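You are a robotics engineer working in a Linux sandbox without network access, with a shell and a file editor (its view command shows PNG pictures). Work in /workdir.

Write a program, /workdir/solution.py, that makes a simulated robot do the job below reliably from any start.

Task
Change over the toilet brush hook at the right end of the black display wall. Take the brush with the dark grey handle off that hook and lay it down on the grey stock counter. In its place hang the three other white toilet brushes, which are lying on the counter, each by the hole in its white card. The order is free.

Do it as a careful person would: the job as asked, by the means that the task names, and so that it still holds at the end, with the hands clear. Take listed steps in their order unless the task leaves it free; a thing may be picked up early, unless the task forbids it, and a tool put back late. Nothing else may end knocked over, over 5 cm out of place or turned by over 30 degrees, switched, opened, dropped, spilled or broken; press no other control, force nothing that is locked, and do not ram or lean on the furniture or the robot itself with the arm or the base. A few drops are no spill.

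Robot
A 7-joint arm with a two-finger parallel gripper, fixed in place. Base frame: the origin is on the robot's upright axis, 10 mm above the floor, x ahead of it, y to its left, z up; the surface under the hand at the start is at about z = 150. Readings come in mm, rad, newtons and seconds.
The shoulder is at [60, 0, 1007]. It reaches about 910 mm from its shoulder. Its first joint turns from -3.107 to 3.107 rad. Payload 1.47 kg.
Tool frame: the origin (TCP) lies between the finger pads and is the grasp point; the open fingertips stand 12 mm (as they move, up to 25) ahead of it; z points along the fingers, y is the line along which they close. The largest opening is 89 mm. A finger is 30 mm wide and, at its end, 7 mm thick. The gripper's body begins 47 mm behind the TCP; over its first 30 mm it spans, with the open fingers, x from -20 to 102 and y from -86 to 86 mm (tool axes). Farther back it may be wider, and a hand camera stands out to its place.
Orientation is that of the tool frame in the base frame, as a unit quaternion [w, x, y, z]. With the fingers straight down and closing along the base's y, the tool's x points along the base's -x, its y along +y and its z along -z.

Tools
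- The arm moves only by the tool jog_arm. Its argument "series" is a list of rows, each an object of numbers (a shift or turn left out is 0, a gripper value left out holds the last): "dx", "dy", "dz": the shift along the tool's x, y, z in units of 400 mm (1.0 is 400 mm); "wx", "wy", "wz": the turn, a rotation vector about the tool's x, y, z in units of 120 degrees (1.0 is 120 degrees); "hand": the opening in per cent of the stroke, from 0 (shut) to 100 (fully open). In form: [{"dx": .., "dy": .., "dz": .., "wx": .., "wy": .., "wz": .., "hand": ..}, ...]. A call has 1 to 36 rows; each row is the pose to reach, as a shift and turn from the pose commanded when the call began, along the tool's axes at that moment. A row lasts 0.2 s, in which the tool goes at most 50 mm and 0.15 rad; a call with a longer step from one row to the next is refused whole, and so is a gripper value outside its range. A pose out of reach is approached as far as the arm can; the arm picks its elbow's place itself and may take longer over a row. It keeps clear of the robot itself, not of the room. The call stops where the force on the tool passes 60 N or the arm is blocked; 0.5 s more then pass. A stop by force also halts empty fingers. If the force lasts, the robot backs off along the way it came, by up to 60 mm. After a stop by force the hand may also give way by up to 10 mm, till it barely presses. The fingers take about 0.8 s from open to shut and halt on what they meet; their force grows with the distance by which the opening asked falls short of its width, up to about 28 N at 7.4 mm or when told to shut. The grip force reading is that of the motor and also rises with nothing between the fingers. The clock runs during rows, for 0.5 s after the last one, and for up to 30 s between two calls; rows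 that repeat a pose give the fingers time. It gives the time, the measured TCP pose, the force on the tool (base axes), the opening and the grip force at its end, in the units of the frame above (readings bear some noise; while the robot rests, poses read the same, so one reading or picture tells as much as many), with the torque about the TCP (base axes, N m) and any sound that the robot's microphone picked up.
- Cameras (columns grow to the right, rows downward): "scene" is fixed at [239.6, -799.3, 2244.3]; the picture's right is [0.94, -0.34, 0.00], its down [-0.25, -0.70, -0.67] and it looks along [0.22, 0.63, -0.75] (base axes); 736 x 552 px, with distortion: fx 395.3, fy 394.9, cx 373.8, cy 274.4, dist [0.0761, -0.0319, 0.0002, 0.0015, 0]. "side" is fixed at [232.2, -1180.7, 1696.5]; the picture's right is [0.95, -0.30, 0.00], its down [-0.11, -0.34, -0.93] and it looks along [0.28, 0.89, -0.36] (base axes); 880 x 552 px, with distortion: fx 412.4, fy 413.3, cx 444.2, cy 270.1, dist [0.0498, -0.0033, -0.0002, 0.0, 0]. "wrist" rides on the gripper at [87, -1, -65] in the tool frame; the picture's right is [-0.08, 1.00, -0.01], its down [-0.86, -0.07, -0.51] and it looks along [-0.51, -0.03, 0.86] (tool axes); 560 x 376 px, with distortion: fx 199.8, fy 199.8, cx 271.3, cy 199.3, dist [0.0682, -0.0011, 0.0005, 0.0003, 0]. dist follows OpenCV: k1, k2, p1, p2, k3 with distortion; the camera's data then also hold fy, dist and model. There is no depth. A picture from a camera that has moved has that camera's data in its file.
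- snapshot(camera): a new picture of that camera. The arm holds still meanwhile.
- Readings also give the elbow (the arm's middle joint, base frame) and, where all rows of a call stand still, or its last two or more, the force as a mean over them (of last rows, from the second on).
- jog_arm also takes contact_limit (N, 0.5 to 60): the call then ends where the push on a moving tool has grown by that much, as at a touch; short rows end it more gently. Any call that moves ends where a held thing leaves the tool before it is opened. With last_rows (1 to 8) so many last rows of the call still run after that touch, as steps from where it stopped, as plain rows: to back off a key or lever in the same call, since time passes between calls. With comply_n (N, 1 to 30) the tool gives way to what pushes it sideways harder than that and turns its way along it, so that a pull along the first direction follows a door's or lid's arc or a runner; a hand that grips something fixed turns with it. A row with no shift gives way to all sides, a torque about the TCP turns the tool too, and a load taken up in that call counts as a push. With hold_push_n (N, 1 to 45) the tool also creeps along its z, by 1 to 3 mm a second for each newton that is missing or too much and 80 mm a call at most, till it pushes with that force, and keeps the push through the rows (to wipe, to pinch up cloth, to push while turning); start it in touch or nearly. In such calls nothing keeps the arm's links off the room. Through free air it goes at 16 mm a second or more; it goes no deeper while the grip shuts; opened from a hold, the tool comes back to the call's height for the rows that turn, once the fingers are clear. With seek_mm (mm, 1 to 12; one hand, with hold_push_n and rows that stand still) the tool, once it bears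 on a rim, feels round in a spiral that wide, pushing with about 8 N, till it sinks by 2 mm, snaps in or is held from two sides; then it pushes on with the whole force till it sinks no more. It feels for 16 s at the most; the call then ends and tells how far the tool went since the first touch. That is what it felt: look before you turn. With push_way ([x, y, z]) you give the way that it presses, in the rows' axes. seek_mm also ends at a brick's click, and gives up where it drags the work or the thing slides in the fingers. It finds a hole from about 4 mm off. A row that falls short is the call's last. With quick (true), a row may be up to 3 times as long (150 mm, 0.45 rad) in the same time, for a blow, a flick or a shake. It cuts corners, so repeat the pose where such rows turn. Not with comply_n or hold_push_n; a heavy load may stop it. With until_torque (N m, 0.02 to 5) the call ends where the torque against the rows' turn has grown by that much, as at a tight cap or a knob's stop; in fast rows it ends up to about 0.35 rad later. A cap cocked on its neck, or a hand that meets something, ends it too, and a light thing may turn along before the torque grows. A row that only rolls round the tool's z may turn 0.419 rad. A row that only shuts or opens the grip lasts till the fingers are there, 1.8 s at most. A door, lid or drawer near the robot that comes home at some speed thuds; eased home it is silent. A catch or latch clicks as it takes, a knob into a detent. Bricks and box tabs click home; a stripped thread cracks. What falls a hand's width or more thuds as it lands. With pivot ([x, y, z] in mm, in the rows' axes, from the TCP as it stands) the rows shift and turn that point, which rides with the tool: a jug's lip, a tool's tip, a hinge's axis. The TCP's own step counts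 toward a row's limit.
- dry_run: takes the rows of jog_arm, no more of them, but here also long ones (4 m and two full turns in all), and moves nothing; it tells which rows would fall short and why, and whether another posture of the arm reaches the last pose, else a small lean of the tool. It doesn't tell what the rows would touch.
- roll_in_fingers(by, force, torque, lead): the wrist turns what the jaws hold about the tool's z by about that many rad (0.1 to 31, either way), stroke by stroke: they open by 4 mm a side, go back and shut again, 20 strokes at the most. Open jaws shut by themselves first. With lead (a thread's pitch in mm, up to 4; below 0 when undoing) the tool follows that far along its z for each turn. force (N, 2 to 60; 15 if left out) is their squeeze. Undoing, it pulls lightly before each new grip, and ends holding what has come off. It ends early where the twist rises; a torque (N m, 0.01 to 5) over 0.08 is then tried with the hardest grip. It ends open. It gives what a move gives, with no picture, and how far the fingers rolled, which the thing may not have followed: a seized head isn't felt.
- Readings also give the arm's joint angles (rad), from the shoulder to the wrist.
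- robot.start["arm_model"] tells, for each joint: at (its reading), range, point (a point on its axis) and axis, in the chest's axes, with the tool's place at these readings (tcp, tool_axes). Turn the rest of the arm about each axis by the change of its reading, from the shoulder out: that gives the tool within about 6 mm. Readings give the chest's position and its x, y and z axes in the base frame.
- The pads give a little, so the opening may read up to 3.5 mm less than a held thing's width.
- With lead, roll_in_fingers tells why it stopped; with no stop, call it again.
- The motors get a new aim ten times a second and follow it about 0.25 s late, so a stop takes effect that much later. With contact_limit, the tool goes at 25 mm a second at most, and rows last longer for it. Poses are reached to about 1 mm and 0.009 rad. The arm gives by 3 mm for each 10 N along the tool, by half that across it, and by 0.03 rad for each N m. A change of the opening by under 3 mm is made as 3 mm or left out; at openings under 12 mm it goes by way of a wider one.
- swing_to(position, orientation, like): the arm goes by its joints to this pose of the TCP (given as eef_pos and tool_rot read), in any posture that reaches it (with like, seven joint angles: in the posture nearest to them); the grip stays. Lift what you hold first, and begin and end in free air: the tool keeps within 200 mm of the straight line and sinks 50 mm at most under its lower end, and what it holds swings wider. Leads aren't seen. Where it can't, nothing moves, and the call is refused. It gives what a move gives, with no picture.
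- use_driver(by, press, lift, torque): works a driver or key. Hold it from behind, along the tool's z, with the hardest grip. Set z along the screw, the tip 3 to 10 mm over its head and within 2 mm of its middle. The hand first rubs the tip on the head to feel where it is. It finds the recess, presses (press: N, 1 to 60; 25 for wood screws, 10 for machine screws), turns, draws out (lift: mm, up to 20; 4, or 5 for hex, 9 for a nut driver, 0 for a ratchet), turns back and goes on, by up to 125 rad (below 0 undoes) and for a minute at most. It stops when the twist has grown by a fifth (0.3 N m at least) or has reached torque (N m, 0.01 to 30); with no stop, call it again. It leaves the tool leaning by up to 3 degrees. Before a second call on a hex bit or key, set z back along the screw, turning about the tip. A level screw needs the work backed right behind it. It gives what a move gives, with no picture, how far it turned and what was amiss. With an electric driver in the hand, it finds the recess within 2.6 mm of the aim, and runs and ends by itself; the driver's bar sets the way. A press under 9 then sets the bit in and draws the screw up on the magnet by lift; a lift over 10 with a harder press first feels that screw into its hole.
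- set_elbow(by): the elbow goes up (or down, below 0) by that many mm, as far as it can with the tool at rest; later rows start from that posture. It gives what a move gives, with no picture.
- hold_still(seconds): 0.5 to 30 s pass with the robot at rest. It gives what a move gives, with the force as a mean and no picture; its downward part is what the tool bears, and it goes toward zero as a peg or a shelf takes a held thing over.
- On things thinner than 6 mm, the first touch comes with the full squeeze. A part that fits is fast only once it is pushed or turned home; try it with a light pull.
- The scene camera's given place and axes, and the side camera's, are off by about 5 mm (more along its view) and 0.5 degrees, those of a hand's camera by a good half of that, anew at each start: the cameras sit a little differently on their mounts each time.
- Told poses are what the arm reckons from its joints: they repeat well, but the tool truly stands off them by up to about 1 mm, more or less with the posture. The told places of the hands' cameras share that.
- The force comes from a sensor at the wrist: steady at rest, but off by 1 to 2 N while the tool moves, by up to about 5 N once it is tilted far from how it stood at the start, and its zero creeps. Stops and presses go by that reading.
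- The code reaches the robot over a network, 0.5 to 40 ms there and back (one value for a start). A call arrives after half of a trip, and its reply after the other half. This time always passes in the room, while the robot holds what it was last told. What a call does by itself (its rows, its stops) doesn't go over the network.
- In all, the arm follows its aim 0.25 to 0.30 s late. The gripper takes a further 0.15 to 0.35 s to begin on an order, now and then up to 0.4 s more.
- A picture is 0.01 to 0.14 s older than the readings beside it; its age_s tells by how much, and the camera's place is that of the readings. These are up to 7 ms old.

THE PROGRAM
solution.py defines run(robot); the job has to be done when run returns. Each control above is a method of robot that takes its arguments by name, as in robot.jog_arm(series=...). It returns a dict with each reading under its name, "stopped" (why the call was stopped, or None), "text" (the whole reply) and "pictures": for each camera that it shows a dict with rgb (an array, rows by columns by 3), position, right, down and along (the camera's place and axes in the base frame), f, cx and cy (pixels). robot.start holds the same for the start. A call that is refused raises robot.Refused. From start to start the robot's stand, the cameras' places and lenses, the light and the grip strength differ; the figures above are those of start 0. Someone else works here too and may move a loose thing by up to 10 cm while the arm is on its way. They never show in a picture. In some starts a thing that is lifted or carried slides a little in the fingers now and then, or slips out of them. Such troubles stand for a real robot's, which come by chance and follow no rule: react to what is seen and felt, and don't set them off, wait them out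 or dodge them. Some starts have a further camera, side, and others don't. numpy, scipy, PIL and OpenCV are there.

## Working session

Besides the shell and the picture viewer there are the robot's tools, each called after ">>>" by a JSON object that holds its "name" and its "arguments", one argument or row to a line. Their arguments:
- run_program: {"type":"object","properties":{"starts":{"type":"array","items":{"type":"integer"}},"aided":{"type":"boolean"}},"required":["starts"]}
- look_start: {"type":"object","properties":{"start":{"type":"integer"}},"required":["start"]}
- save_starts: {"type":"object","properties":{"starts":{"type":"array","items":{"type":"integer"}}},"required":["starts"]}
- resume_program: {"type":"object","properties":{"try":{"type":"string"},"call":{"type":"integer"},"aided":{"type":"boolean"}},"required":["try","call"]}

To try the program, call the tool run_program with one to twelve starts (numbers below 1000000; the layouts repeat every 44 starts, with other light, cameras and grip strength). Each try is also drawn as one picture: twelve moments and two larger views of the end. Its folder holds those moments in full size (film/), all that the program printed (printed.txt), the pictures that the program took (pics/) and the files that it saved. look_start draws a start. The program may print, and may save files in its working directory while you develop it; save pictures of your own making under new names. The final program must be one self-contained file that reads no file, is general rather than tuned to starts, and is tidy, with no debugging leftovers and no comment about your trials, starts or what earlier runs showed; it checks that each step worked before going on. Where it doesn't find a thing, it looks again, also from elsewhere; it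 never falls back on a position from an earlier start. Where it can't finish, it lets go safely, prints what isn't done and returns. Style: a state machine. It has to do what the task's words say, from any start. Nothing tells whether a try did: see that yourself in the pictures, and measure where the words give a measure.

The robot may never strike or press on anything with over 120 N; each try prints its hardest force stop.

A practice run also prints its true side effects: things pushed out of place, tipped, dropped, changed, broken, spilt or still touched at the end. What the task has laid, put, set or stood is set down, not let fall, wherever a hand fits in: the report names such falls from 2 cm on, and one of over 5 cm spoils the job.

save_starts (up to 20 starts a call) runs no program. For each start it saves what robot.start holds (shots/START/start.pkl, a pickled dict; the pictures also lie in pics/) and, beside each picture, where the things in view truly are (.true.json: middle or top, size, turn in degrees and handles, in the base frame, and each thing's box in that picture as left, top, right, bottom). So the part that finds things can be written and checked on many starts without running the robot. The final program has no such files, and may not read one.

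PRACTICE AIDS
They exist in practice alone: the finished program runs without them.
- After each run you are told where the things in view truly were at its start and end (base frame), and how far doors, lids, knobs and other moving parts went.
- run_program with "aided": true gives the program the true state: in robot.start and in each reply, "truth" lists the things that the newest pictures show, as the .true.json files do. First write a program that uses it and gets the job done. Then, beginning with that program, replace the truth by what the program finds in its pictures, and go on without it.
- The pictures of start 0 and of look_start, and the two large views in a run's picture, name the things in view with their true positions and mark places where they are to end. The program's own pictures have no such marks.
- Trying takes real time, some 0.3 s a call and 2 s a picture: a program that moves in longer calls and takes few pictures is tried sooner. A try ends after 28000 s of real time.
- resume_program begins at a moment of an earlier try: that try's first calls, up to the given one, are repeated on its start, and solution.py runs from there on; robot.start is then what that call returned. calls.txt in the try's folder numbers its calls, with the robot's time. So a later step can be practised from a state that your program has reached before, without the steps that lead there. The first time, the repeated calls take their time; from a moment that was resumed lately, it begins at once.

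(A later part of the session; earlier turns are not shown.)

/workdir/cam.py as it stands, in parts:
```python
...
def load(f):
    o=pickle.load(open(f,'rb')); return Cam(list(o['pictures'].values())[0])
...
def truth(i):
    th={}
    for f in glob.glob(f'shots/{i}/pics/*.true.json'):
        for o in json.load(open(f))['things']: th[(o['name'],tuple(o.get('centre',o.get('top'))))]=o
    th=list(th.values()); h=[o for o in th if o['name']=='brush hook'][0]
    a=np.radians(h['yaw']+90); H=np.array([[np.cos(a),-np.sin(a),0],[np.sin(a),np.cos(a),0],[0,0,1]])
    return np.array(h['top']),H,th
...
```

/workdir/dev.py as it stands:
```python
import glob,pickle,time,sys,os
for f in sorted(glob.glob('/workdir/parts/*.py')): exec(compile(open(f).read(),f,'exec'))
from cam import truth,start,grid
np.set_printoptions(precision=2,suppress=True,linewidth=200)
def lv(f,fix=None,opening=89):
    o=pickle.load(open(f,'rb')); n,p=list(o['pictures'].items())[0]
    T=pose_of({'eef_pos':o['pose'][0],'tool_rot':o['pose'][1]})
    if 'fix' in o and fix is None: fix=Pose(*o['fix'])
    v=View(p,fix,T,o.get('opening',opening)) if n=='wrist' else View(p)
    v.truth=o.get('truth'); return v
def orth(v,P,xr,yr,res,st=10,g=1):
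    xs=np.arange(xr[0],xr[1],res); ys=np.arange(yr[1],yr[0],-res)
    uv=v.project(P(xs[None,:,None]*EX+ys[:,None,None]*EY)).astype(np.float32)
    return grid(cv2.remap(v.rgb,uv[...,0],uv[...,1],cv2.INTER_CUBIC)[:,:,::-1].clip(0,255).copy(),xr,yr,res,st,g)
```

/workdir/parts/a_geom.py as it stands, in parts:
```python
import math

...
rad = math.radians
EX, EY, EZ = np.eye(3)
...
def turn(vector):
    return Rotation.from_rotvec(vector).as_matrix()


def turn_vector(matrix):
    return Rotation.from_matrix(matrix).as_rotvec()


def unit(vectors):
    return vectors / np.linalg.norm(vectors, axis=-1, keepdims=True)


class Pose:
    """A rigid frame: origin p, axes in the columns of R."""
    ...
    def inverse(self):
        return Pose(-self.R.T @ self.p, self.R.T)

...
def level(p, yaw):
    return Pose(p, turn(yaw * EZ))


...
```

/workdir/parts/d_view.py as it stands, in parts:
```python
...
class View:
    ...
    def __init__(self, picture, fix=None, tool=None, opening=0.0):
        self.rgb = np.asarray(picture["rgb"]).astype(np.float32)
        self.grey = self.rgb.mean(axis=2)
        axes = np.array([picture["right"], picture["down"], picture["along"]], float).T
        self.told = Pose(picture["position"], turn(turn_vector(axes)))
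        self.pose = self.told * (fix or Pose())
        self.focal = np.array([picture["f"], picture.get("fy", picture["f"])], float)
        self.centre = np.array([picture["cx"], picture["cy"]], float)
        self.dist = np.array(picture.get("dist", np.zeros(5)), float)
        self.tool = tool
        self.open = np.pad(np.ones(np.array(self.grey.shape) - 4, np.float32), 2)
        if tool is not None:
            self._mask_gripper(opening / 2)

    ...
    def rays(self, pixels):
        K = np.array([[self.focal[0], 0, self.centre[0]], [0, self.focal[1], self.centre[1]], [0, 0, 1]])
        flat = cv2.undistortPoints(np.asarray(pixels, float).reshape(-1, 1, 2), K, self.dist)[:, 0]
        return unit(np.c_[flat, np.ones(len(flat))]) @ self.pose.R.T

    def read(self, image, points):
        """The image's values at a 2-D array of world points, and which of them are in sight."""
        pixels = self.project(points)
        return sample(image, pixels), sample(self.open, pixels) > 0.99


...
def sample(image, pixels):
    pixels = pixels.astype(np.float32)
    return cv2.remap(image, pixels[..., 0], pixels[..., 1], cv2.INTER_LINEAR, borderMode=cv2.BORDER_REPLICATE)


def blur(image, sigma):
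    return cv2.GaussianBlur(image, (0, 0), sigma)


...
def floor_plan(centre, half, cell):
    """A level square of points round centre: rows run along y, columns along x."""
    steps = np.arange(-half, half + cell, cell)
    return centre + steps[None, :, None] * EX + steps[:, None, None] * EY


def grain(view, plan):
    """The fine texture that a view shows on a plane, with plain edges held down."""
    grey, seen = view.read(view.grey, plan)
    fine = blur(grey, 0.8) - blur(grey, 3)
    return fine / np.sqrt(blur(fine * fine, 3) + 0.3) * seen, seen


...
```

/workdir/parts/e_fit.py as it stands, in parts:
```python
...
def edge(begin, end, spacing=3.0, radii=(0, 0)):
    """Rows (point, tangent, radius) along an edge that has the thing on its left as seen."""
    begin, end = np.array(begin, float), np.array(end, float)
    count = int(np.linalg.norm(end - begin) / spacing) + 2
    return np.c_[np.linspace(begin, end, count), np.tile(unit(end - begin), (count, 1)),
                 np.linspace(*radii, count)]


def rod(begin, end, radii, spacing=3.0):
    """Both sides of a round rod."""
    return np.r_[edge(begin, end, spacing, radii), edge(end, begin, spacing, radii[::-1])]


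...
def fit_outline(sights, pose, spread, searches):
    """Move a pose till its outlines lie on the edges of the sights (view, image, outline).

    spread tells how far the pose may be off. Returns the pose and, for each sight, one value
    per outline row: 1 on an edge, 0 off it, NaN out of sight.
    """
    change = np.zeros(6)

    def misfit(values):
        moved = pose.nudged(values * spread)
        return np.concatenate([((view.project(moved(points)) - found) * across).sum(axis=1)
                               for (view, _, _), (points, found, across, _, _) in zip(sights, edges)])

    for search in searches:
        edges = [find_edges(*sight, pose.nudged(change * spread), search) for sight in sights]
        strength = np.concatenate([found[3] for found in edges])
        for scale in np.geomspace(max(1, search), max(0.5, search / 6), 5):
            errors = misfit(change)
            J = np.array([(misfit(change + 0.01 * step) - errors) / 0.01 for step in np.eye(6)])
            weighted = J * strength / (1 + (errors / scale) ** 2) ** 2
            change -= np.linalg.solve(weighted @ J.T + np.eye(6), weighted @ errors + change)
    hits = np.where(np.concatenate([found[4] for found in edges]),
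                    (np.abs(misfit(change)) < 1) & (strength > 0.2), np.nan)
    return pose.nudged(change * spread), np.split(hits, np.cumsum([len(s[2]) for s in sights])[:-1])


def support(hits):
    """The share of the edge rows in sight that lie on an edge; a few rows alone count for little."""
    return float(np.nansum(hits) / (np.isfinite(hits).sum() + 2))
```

View /workdir/v/a.png

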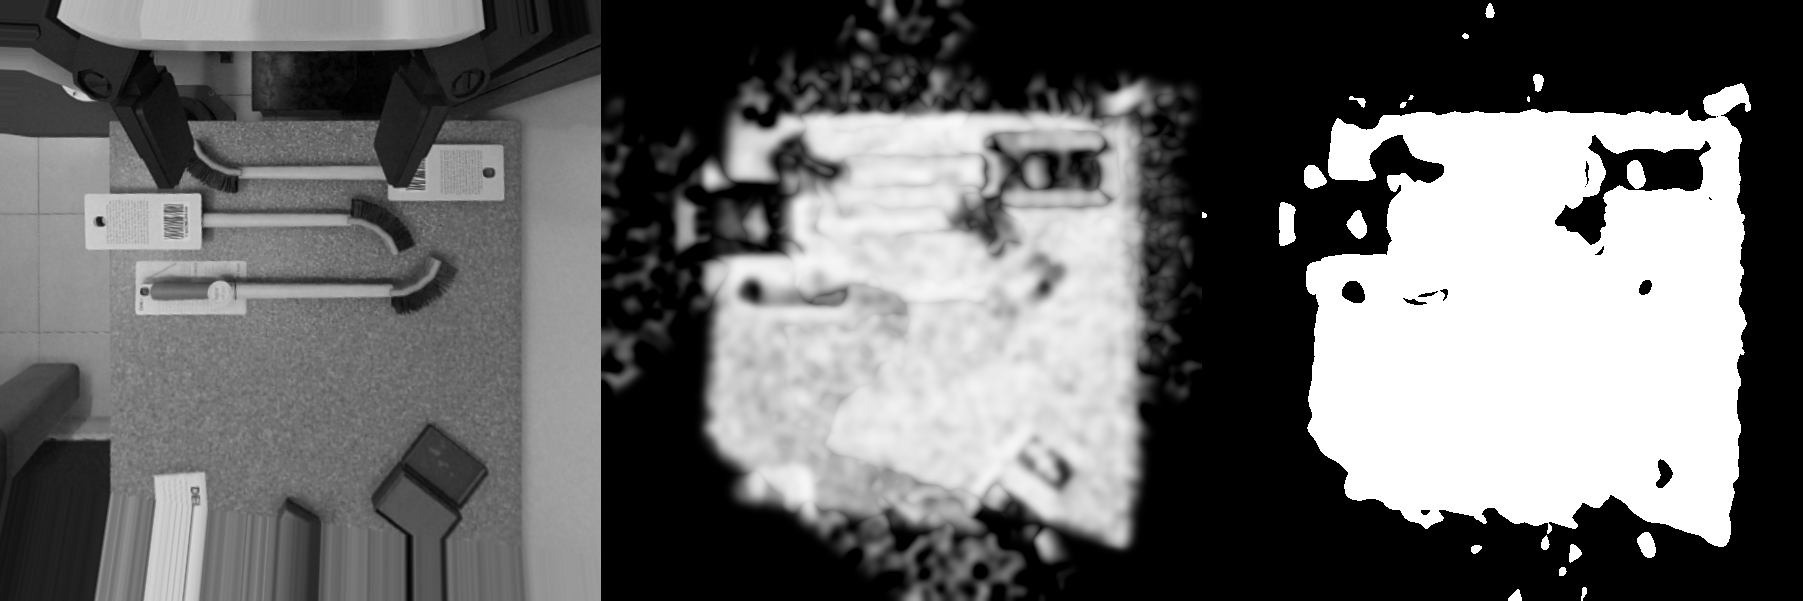

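```bash
cd /workdir
cat > parts/f_find.py <<'E'


# ---------------------------------------------------------------- the things, and finding them

WIRE_RADIUS = 2.3
TIP = np.array([-18.5, 0, 9.3])     # from the hook's bend; its x runs to the wall, its z up
CARD_LENGTH, CARD_WIDTH, CARD_OFFSET = 166.2, 79.7, 11.3
SHAFT_HEIGHT = 11.5


class Brush:
    """A kind of brush. Its frame lies at the top of the bare white shaft, x towards the hole."""

    def __init__(self, hole, balance, height, shaft, marks, discs):
        self.hole = hole            # x of the hole's middle
        self.balance = balance      # x of the centre of mass
        self.height = height        # of the shaft's axis when it lies flat
        self.outline = np.r_[shaft, marks]
        self.is_mark = np.arange(len(self.outline)) >= len(shaft)
        self.discs = np.array(discs, float)     # (x, y, radius) of discs that cover it

    def fit(self, views, pose, spread, searches=(12, 6, 3, 1.5, 1)):
        """The pose that suits the views best, and how well they bear it out (0 to 1)."""
        middle = Pose(self.balance * EX)
        outline = self.outline - np.r_[middle.p, 0, 0, 0, 0]
        pose, hits = fit_outline([(view, view.pale, outline) for view in views], pose * middle, spread, searches)
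        hits = np.array(hits)
        return pose * middle.inverse(), min(support(hits[:, self.is_mark]), support(hits[:, ~self.is_mark]))


def carded_brush(face):
    """A new brush; face is 1 when its card is on the +z side of the handle, else -1."""
    w, z = CARD_WIDTH / 2, face * CARD_OFFSET
    card = np.r_[edge((7, -w, z), (CARD_LENGTH - 7, -w, z)), edge((CARD_LENGTH - 7, w, z), (7, w, z)),
                 edge((CARD_LENGTH, 7 - w, z), (CARD_LENGTH, w - 7, z)),
                 edge((0, w - 7, z), (0, 15, z), 1.5), edge((0, -15, z), (0, 7 - w, z), 1.5)]
    discs = [(x, 0, 46) for x in (20, 62, 104, 146)] + [(x, 0, 24) for x in range(-200, -20, 32)]
    return Brush(145.2, -108, SHAFT_HEIGHT, rod((-18, 0, 0), (-190, 0, 0), (10.3, 8.7), 4), card,
                 discs + [(-240, 0, 36), (-275, 22 * face, 36)])


CARD_UP, CARD_DOWN = carded_brush(1), carded_brush(-1)
OLD_BRUSH = Brush(130, -95, 18, rod((-4, 0, 0), (-170, 0, 0), (10.8, 8.5), 4), edge((0, -5, 10), (0, 5, 10), 1),
                  [(x, 3, 24) for x in range(-230, 180, 30)] + [(-250, -25, 44), (-285, -25, 44)])


def strip_means(image, cell):
    """A function that gives the image's mean over a strip placed relative to each cell."""
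    def strip(x0, x1, y, width):
        mean = cv2.blur(image, (int((x1 - x0) / cell) | 1, int(width / cell) | 1))
        return np.roll(mean, (-round(y / cell), -round((x0 + x1) / 2 / cell)), axis=(0, 1))
    return strip


def peaks_of(score, size, least, count=8):
    peaks = np.argwhere((score == ndimage.maximum_filter(score, size)) & (score > least))
    return sorted(map(tuple, peaks), key=lambda peak: -score[peak])[:count]


def spot_lying(view, centre, half):
    """Rough poses of lying brushes: a pale shaft with a wide card at one end, bristles at the other."""
    cell = 4.0
    plan = floor_plan(centre + SHAFT_HEIGHT * EZ, half, cell)
    pale, seen = view.read(blur(view.pale, 0.6), plan)
    pale = np.log(np.where(seen, pale, np.median(pale[seen]) if seen.any() else 0) + 20).astype(np.float32)
    size, middle = pale.shape, (len(pale) - 1) / 2
    best, heading = np.zeros(size, np.float32), np.zeros(size)
    for degrees in range(0, 360, 3):
        spin = cv2.getRotationMatrix2D((middle, middle), degrees, 1)
        strip = strip_means(cv2.warpAffine(pale, spin, size, borderMode=cv2.BORDER_REPLICATE), cell)
        white, ground = [], []
        for x in (-185, -125, -65):
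            white.append(strip(x, x + 50, 0, 8))
            ground.append(np.maximum(strip(x, x + 50, 22, 8), strip(x, x + 50, -22, 8)))
        for y in (-26, 26):
            white += [strip(8, 32, y, 12), strip(50, 150, y, 12)]
            ground += [strip(-32, -8, y, 12), strip(-130, -40, y, 12)]
        white, ground = np.array(white), np.array(ground)
        bristles = ground.mean(axis=0) - strip(-265, -215, 0, 52)
        card_end = white.mean(axis=0) - strip(180, 200, 0, 60) + 0.2
        contrast = np.log(np.clip([*(white - ground), bristles, card_end], 1e-4, 0.4)).mean(axis=0)
        score = np.exp(contrast - 2.5 * white.std(axis=0) - 2 * ground.std(axis=0))
        score = cv2.warpAffine(score, spin, size, flags=cv2.WARP_INVERSE_MAP | cv2.INTER_LINEAR)
        heading[score > best] = rad(degrees)
        best = np.maximum(best, score)
    return [(level(plan[peak], heading[peak]), float(best[peak])) for peak in peaks_of(best, 19, 0.08)]


def spot_hanging(views, frame, low, high):
    """Places in a box where an upright white shaft ends under a dark handle, as all views agree."""
    cell = 4.0
    xs, ys, zs = (np.arange(a, b, step) for a, b, step in zip(low, high, (2 * cell, cell, cell)))
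    wall = ys[:, None, None] * EY + zs[None, :, None] * EZ
    images = [np.log(view.pale + 20) for view in views]
    score = np.ones((len(xs), len(ys), len(zs)), np.float32)
    for layer, x in zip(score, xs):
        for view, image in zip(views, images):
            pale, seen = view.read(image, frame(wall + x * EX))
            strip = strip_means(pale, cell)
            contrasts = [strip(z, z + 40, 0, 4) - np.maximum(strip(z, z + 40, 28, 8), strip(z, z + 40, -28, 8))
                         for z in (-44, -84)]
            contrasts += [strip(-24, -4, 0, 4) - strip(4, z, 0, 4) for z in (24, 80)]
            layer *= seen * np.maximum(0, np.min(contrasts, axis=0))
    score **= 1 / len(views)
    return [(frame((xs[i], ys[j], zs[k])), float(score[i, j, k])) for i, j, k in peaks_of(score, 15, 0.25)]


def fit_hook(views, guess, shifts, spread):
    """The pose of the hook's bend from its grey wire before coloured goods, and the tip's support."""
    radii = (WIRE_RADIUS, WIRE_RADIUS)
    tip, bar = rod(0.1 * TIP, 0.95 * TIP, radii, 1), rod((3, 0, 0), (90, 0, 0), radii, 2)
    sights = [(view, view.pale - view.rgb.max(axis=2), np.r_[tip, bar]) for view in views]
    fits = [fit_outline(sights, guess * Pose(shift * EX), spread, (8, 4, 2, 1)) for shift in shifts]
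    return max(((pose, support(np.array(hits)[:, :len(tip)])) for pose, hits in fits), key=lambda fit: fit[1])


def room_heading(views):
    """The direction of the room's level edges, to within a quarter turn."""
    trials = np.radians(np.arange(0, 90, 0.05))
    votes = np.zeros(len(trials))
    for view in views:
        lines = cv2.createLineSegmentDetector().detect(np.uint8(16 * np.sqrt(view.grey.clip(0, 254))))[0][:, 0]
        lengths = np.linalg.norm(lines[:, :2] - lines[:, 2:], axis=1)
        normals = unit(np.cross(view.rays(lines[:, :2]), view.rays(lines[:, 2:])))
        useful = (lengths > 20) & (np.abs(normals[:, 2]) > 0.1) & (np.abs(normals[:, 2]) < 0.95)
        useful &= sample(view.open, (lines[None, :, :2] + lines[None, :, 2:]) / 2)[0] > 0.5
        headings = np.arctan2(normals[useful, 1], normals[useful, 0])
        votes += np.exp((np.cos(4 * (headings - trials[:, None])) - 1) / (4 * rad(1)) ** 2) @ lengths[useful]
    return float(trials[votes.argmax()])


def bare_counter(views, plan):
    """Where the counter's own top shows: even in tone, and with the same grain in two views."""
    grains = []
    for view in views:
        fine, seen = grain(view, plan)
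        tone = blur(np.log(view.read(view.pale, plan)[0] + 10), 1.8)
        slope = np.hypot(*np.gradient(tone))
        grains.append((fine, tone, seen & (ndimage.maximum_filter(slope, 5) < 0.035)))
    bare = np.zeros(plan.shape[:2], bool)
    for (a, tone, even_a), (b, _, even_b) in itertools.combinations(grains, 2):
        even = even_a & even_b
        a, b = a * even, b * even
        agreed = even & (blur(a * b, 4) > 0.45 * np.sqrt(blur(a * a, 4) * blur(b * b, 4) + 0.01))
        if agreed.any():
            bare |= agreed & (np.abs(tone - np.median(tone[agreed])) < 0.3)
    return bare
E
sed -i 's/^import math$/import itertools\nimport math/' parts/a_geom.py
sed -i 's/^        self.grey = self.rgb.mean(axis=2)$/        self.grey = self.rgb.mean(axis=2)\n        self.pale = self.rgb.min(axis=2)/' parts/d_view.py
sed -i 's/^    change = np.zeros(6)$/    change, spread = np.zeros(6), np.array(spread)/' parts/e_fit.py
cat > t8.py <<'E'
exec(open('dev.py').read())
fix=Pose(*pickle.load(open('fix28.pkl','rb')))
O,H,th=truth(28); F=Pose(O,H)
def show(P): P=F.inverse()*P; return f"{P.p} {np.degrees(Rotation.from_matrix(P.R).as_euler('xyz'))}"
vs=[lv(f'runs/006_start28/c{k}.pkl',fix) for k in range(4)]
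print([round(math.degrees(room_heading([v])),2) for v in vs],math.degrees(room_heading(vs)))
plan=floor_plan(F((-100,-750,-750)),450,1.5)
cv2.imwrite('v/a.png',np.uint8(np.hstack([vs[1].read(vs[1].grey,plan)[0],bare_counter(vs,plan)*255])[::-1]))
hs=[lv(f'runs/006_start28/h{k}.pkl',fix) for k in range(3)]
t=time.time(); r=spot_hanging(hs,F,(-300,-400,-450),(250,400,100)); print([(F.inverse()(p),s) for p,s in r],time.time()-t)
UP=np.array([[0,0,1],[0,1,0],[-1,0,0]]).T
P,s=OLD_BRUSH.fit(hs,Pose(r[0][0],turn(rad(35)*EZ)@F.R@UP),(8,8,8,.001,.03,.03)); print(show(P*Pose(R=UP.T)),s)
P2,s=fit_hook(hs,Pose(P((130,0,0)),F.R),range(-10,-120,-10),(8,3,5,.01,.01,.01)); print(show(P2),s)
ks=[lv(f'runs/008_start28/k{k}.pkl',fix) for k in (0,2,3)]
for sub in (ks,ks[:2],ks[::2],ks[1:]):
    P2,s=fit_hook(sub,Pose(P((130,0,0)),F.R),range(-10,-120,-10),(8,3,5,.01,.01,.01)); print(show(P2),s)
gs=hs+[lv('runs/006_start28/g0.pkl',fix,50)]
cv2.imwrite('v/b.png',np.vstack([orth(v,P*Pose(R=turn(rad(-35)*EX)),(-220,180),(-35,35),0.25,10,.6) for v in gs]))
E
python3 t8.py
```

```text
[0.15, 0.1, 0.0, 89.95] 0.05
[(array([-108.,   12., -138.]), 0.7130424976348877), (array([-124.,   12.,   42.]), 0.6143612265586853)] 0.5166811943054199
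[-114.56    2.71 -139.87] [ 1.38 -0.05 35.  ] 0.7040816326530612
[-132.6    -4.83   -7.3 ] [-0.01 -0.12 -0.26] 0.0603448275862069
[-134.53   -2.25   -4.42] [-0.02  0.24 -0.12] 0.3103448275862069
[-140.49   -5.08   -6.45] [ 0.02 -0.39 -0.24] 0.47435897435897434
[-128.84    3.43   -4.24] [ 0.   -0.23  0.04] 0.44871794871794873
[-134.63   -2.26   -4.36] [-0.02  0.28 -0.09] 0.46153846153846156
```

View /workdir/v/a.png

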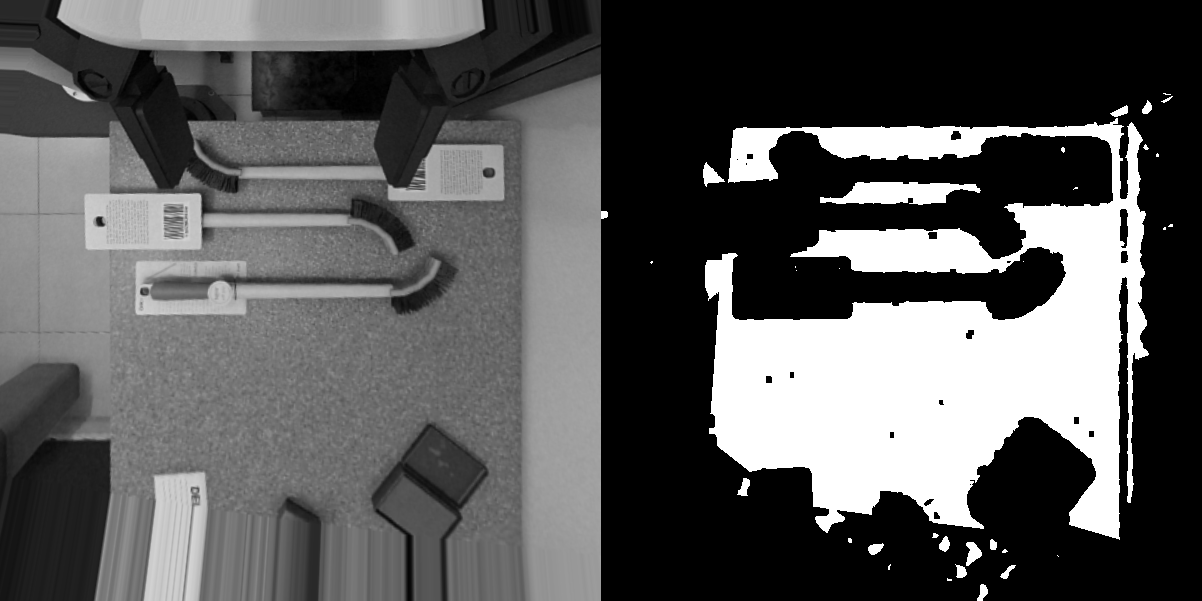

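View /workdir/v/b.png

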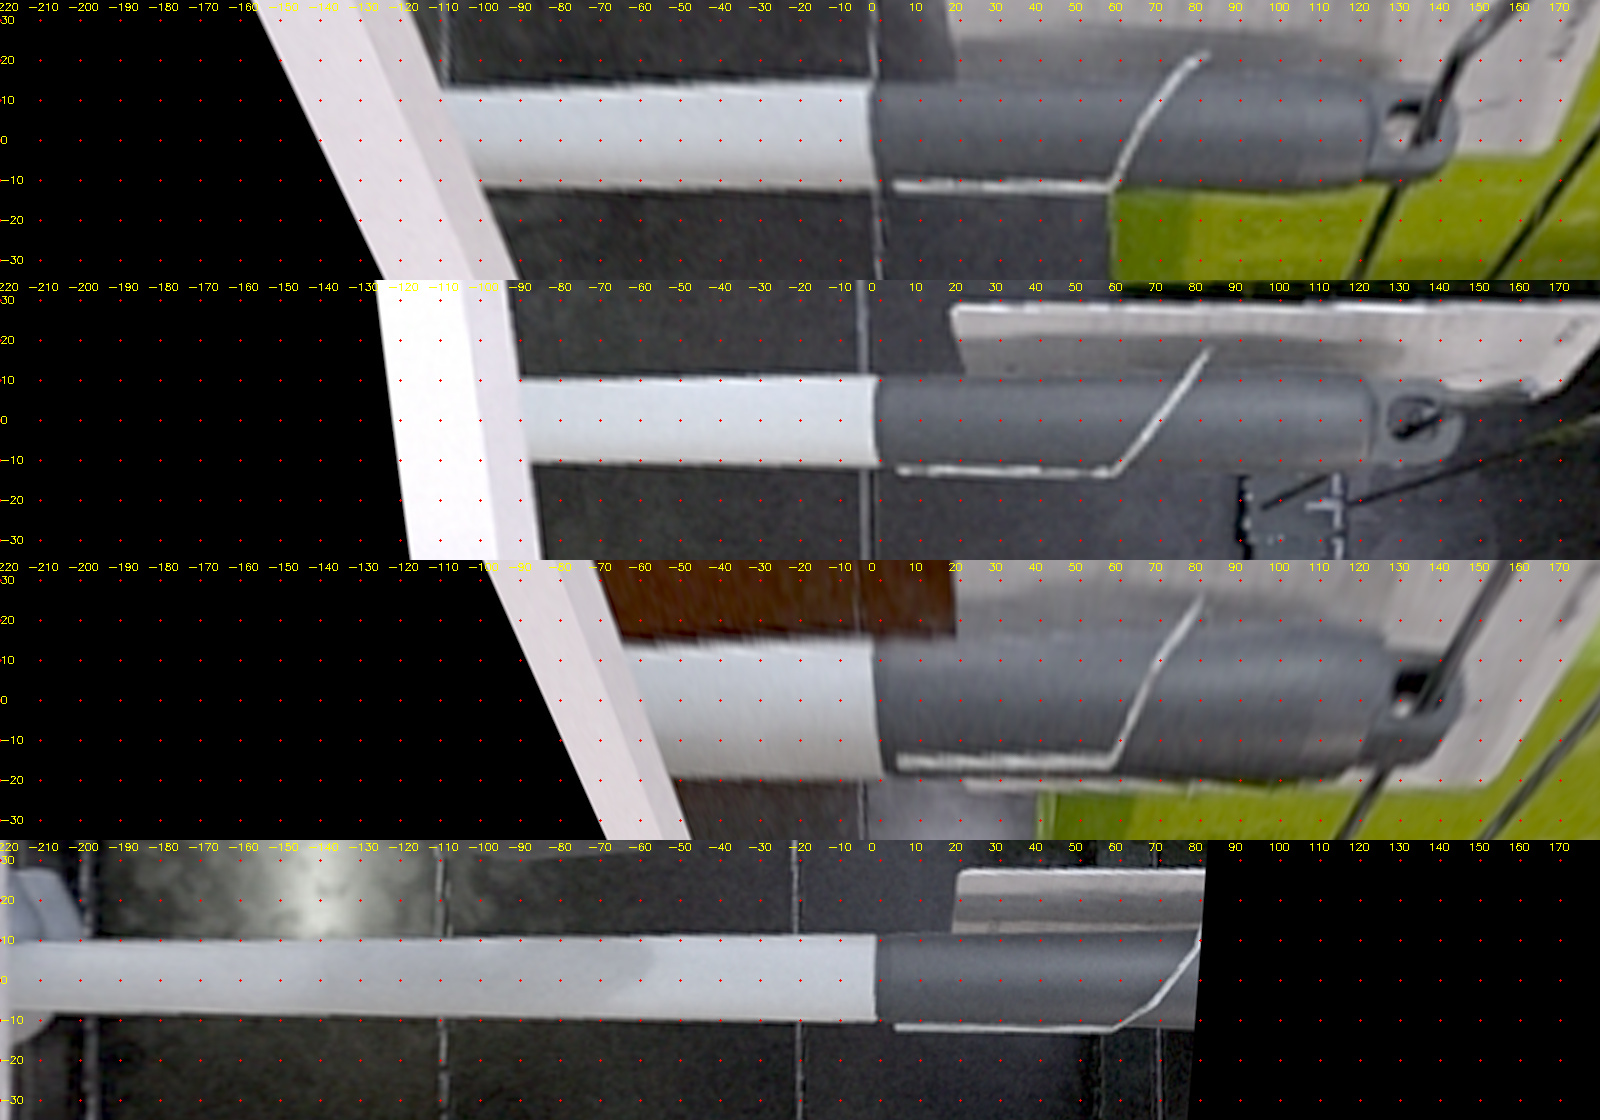

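```bash
cd /workdir; cat > t9.py <<'E'
exec(open('dev.py').read())
for f in [f'runs/008_start28/k{k}.pkl' for k in range(4)]+[f'runs/006_start28/{k}.pkl' for k in 'h0 h1 h2 g0 c0 c1 c2 c3'.split()]:
    o=pickle.load(open(f,'rb')); v=lv(f); M=v.tool.inverse()*v.told
    print(f[-6:],np.round(o['q'],2),M.p,np.degrees(turn_vector(M.R)),o['pictures']['wrist'].get('age_s'))
E
python3 t9.py; grep -E "swing|un |at " runs/006_start28/printed.txt | head -40
```

```text
k0.pkl [ 0.52 -0.4  -0.04  1.62 -1.53 -0.13  1.56] [ 83.63  -4.26 -66.55] [-26.03 -27.55  91.61] 0.124
k1.pkl [ 1.07 -0.27  0.04  1.66 -2.06  1.09  1.64] [ 83.38  -4.51 -66.98] [-25.93 -27.53  91.45] 0.133
k2.pkl [ 0.09 -0.48  0.3   1.75  2.27  0.56 -1.9 ] [ 83.85  -4.19 -66.73] [-26.01 -27.51  91.66] 0.133
k3.pkl [ 0.17 -0.22  0.02  1.5   1.83  1.15 -1.4 ] [ 83.71  -4.02 -66.6 ] [-26.08 -27.48  91.53] 0.122
h0.pkl [ 0.61 -0.5   0.01  2.15 -0.09 -0.79  0.12] [ 83.91  -4.12 -66.76] [-26.04 -27.51  91.58] 0.118
h1.pkl [ 1.06 -0.49  0.02  1.91 -2.31  0.97  1.91] [ 84.1   -3.91 -66.78] [-25.98 -27.57  91.52] 0.134
h2.pkl [ 0.31 -0.47  0.09  1.99  2.69  1.   -2.33] [ 83.73  -3.66 -66.56] [-26.02 -27.57  91.64] 0.127
g0.pkl [ 1.1  -0.32  0.02  1.81 -1.81  1.13  1.61] [ 84.08  -4.29 -66.46] [-26.17 -27.48  91.51] 0.118
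c0.pkl [-0.29  0.04 -0.14  1.37  0.    1.73 -2.  ] [ 84.01  -4.19 -67.01] [-26.12 -27.39  91.4 ] 0.134
c1.pkl [-0.11 -0.17  0.01  1.82 -0.79  1.45  1.55] [ 83.96  -3.95 -66.49] [-26.1  -27.34  91.45] 0.123
c2.pkl [-0.4  -0.   -0.3   1.52 -0.06  1.7   2.44] [ 84.1   -3.86 -66.31] [-26.08 -27.41  91.48] 0.114
c3.pkl [-1.59 -0.48  0.61  2.17  1.06  1.1  -1.36] [ 83.76  -4.01 -67.  ] [-25.99 -27.33  91.46] 0.125
  swing 2.7 s dq 1.77 qerr 0.14 perr [-0.3  0.  -0.5] None
  swing 4.8 s dq 3.56 qerr 0.01 perr [-0.1  0.4  0.3] None
  swing 1.8 s dq 0.88 qerr 0.3 perr [ 0.1 -0.1 -0.4] None
  swing 3.3 s dq 2.03 qerr 0.05 perr [-0.2  0.   0.6] None
  swing 2.7 s dq 1.77 qerr 0.01 perr [-0.2 -0.4 -0.3] None
  swing 2.3 s dq 1.3 qerr 0.0 perr [-0.6 -0.4  0.4] None
  swing 2.3 s dq 1.3 qerr 0.02 perr [0.  0.  0.6] None
  swing 1.6 s dq 0.74 qerr 0.03 perr [-0.   0.1  0.4] None
  swing 1.7 s dq 0.74 qerr 0.01 perr [-0.2  0.5  0.6] None
  swing 2.0 s dq 1.11 qerr 0.04 perr [0.6 0.3 0.2] None
  swing 2.0 s dq 1.11 qerr 0.04 perr [-0.1 -0.4  0.6] None
  swing 2.2 s dq 1.15 qerr 0.06 perr [-0.1 -0.1 -0.6] None
  swing 5.2 s dq 1.03 qerr 3.16 perr [ 0.3 -0.1 -0.3] None
  swing 2.2 s dq 1.32 qerr 0.9 perr [-0.1  0.3  0.1] None
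  swing 1.5 s dq 1.32 qerr 1.1 perr [ 0.1 -0.1 -0.4] None
  swing 4.3 s dq 1.88 qerr 0.03 perr [-0.2  0.7  0. ] None
at 46.4 [491.6, 340.1, 1484.5] F [-0.5, -0.1, 0.2] T [-0.01, 0.04, -0.2] w 50.0 0.1 None
un 0 50.0 [491.3, 340.7, 1486.7] F [-0.5, -0.3, -1.3] T [-0.02, 0.06, -0.17] w 20.8 27.7 None
un -12 51.6 [479.0, 340.3, 1489.3] F [-0.2, -0.2, -1.6] T [0.0, 0.02, -0.19] w 20.8 27.8 None
un -22 52.9 [469.2, 340.6, 1488.8] F [-0.1, 0.1, -1.4] T [0.01, 0.04, -0.22] w 20.8 27.9 None
un -30 54.0 [461.7, 341.0, 1492.7] F [-0.1, -0.3, -1.5] T [-0.01, 0.03, -0.16] w 20.8 27.8 None
un -36 55.3 [455.2, 340.3, 1496.5] F [-0.2, -0.3, -1.4] T [-0.01, 0.05, -0.18] w 20.8 28.0 None
un -44 56.5 [446.9, 340.7, 1499.8] F [0.1, -0.2, -1.5] T [0.0, 0.03, -0.19] w 20.8 27.8 None
un -55 57.8 [436.7, 340.0, 1503.3] F [0.2, -0.3, -1.4] T [-0.01, 0.03, -0.17] w 20.8 28.4 None
```

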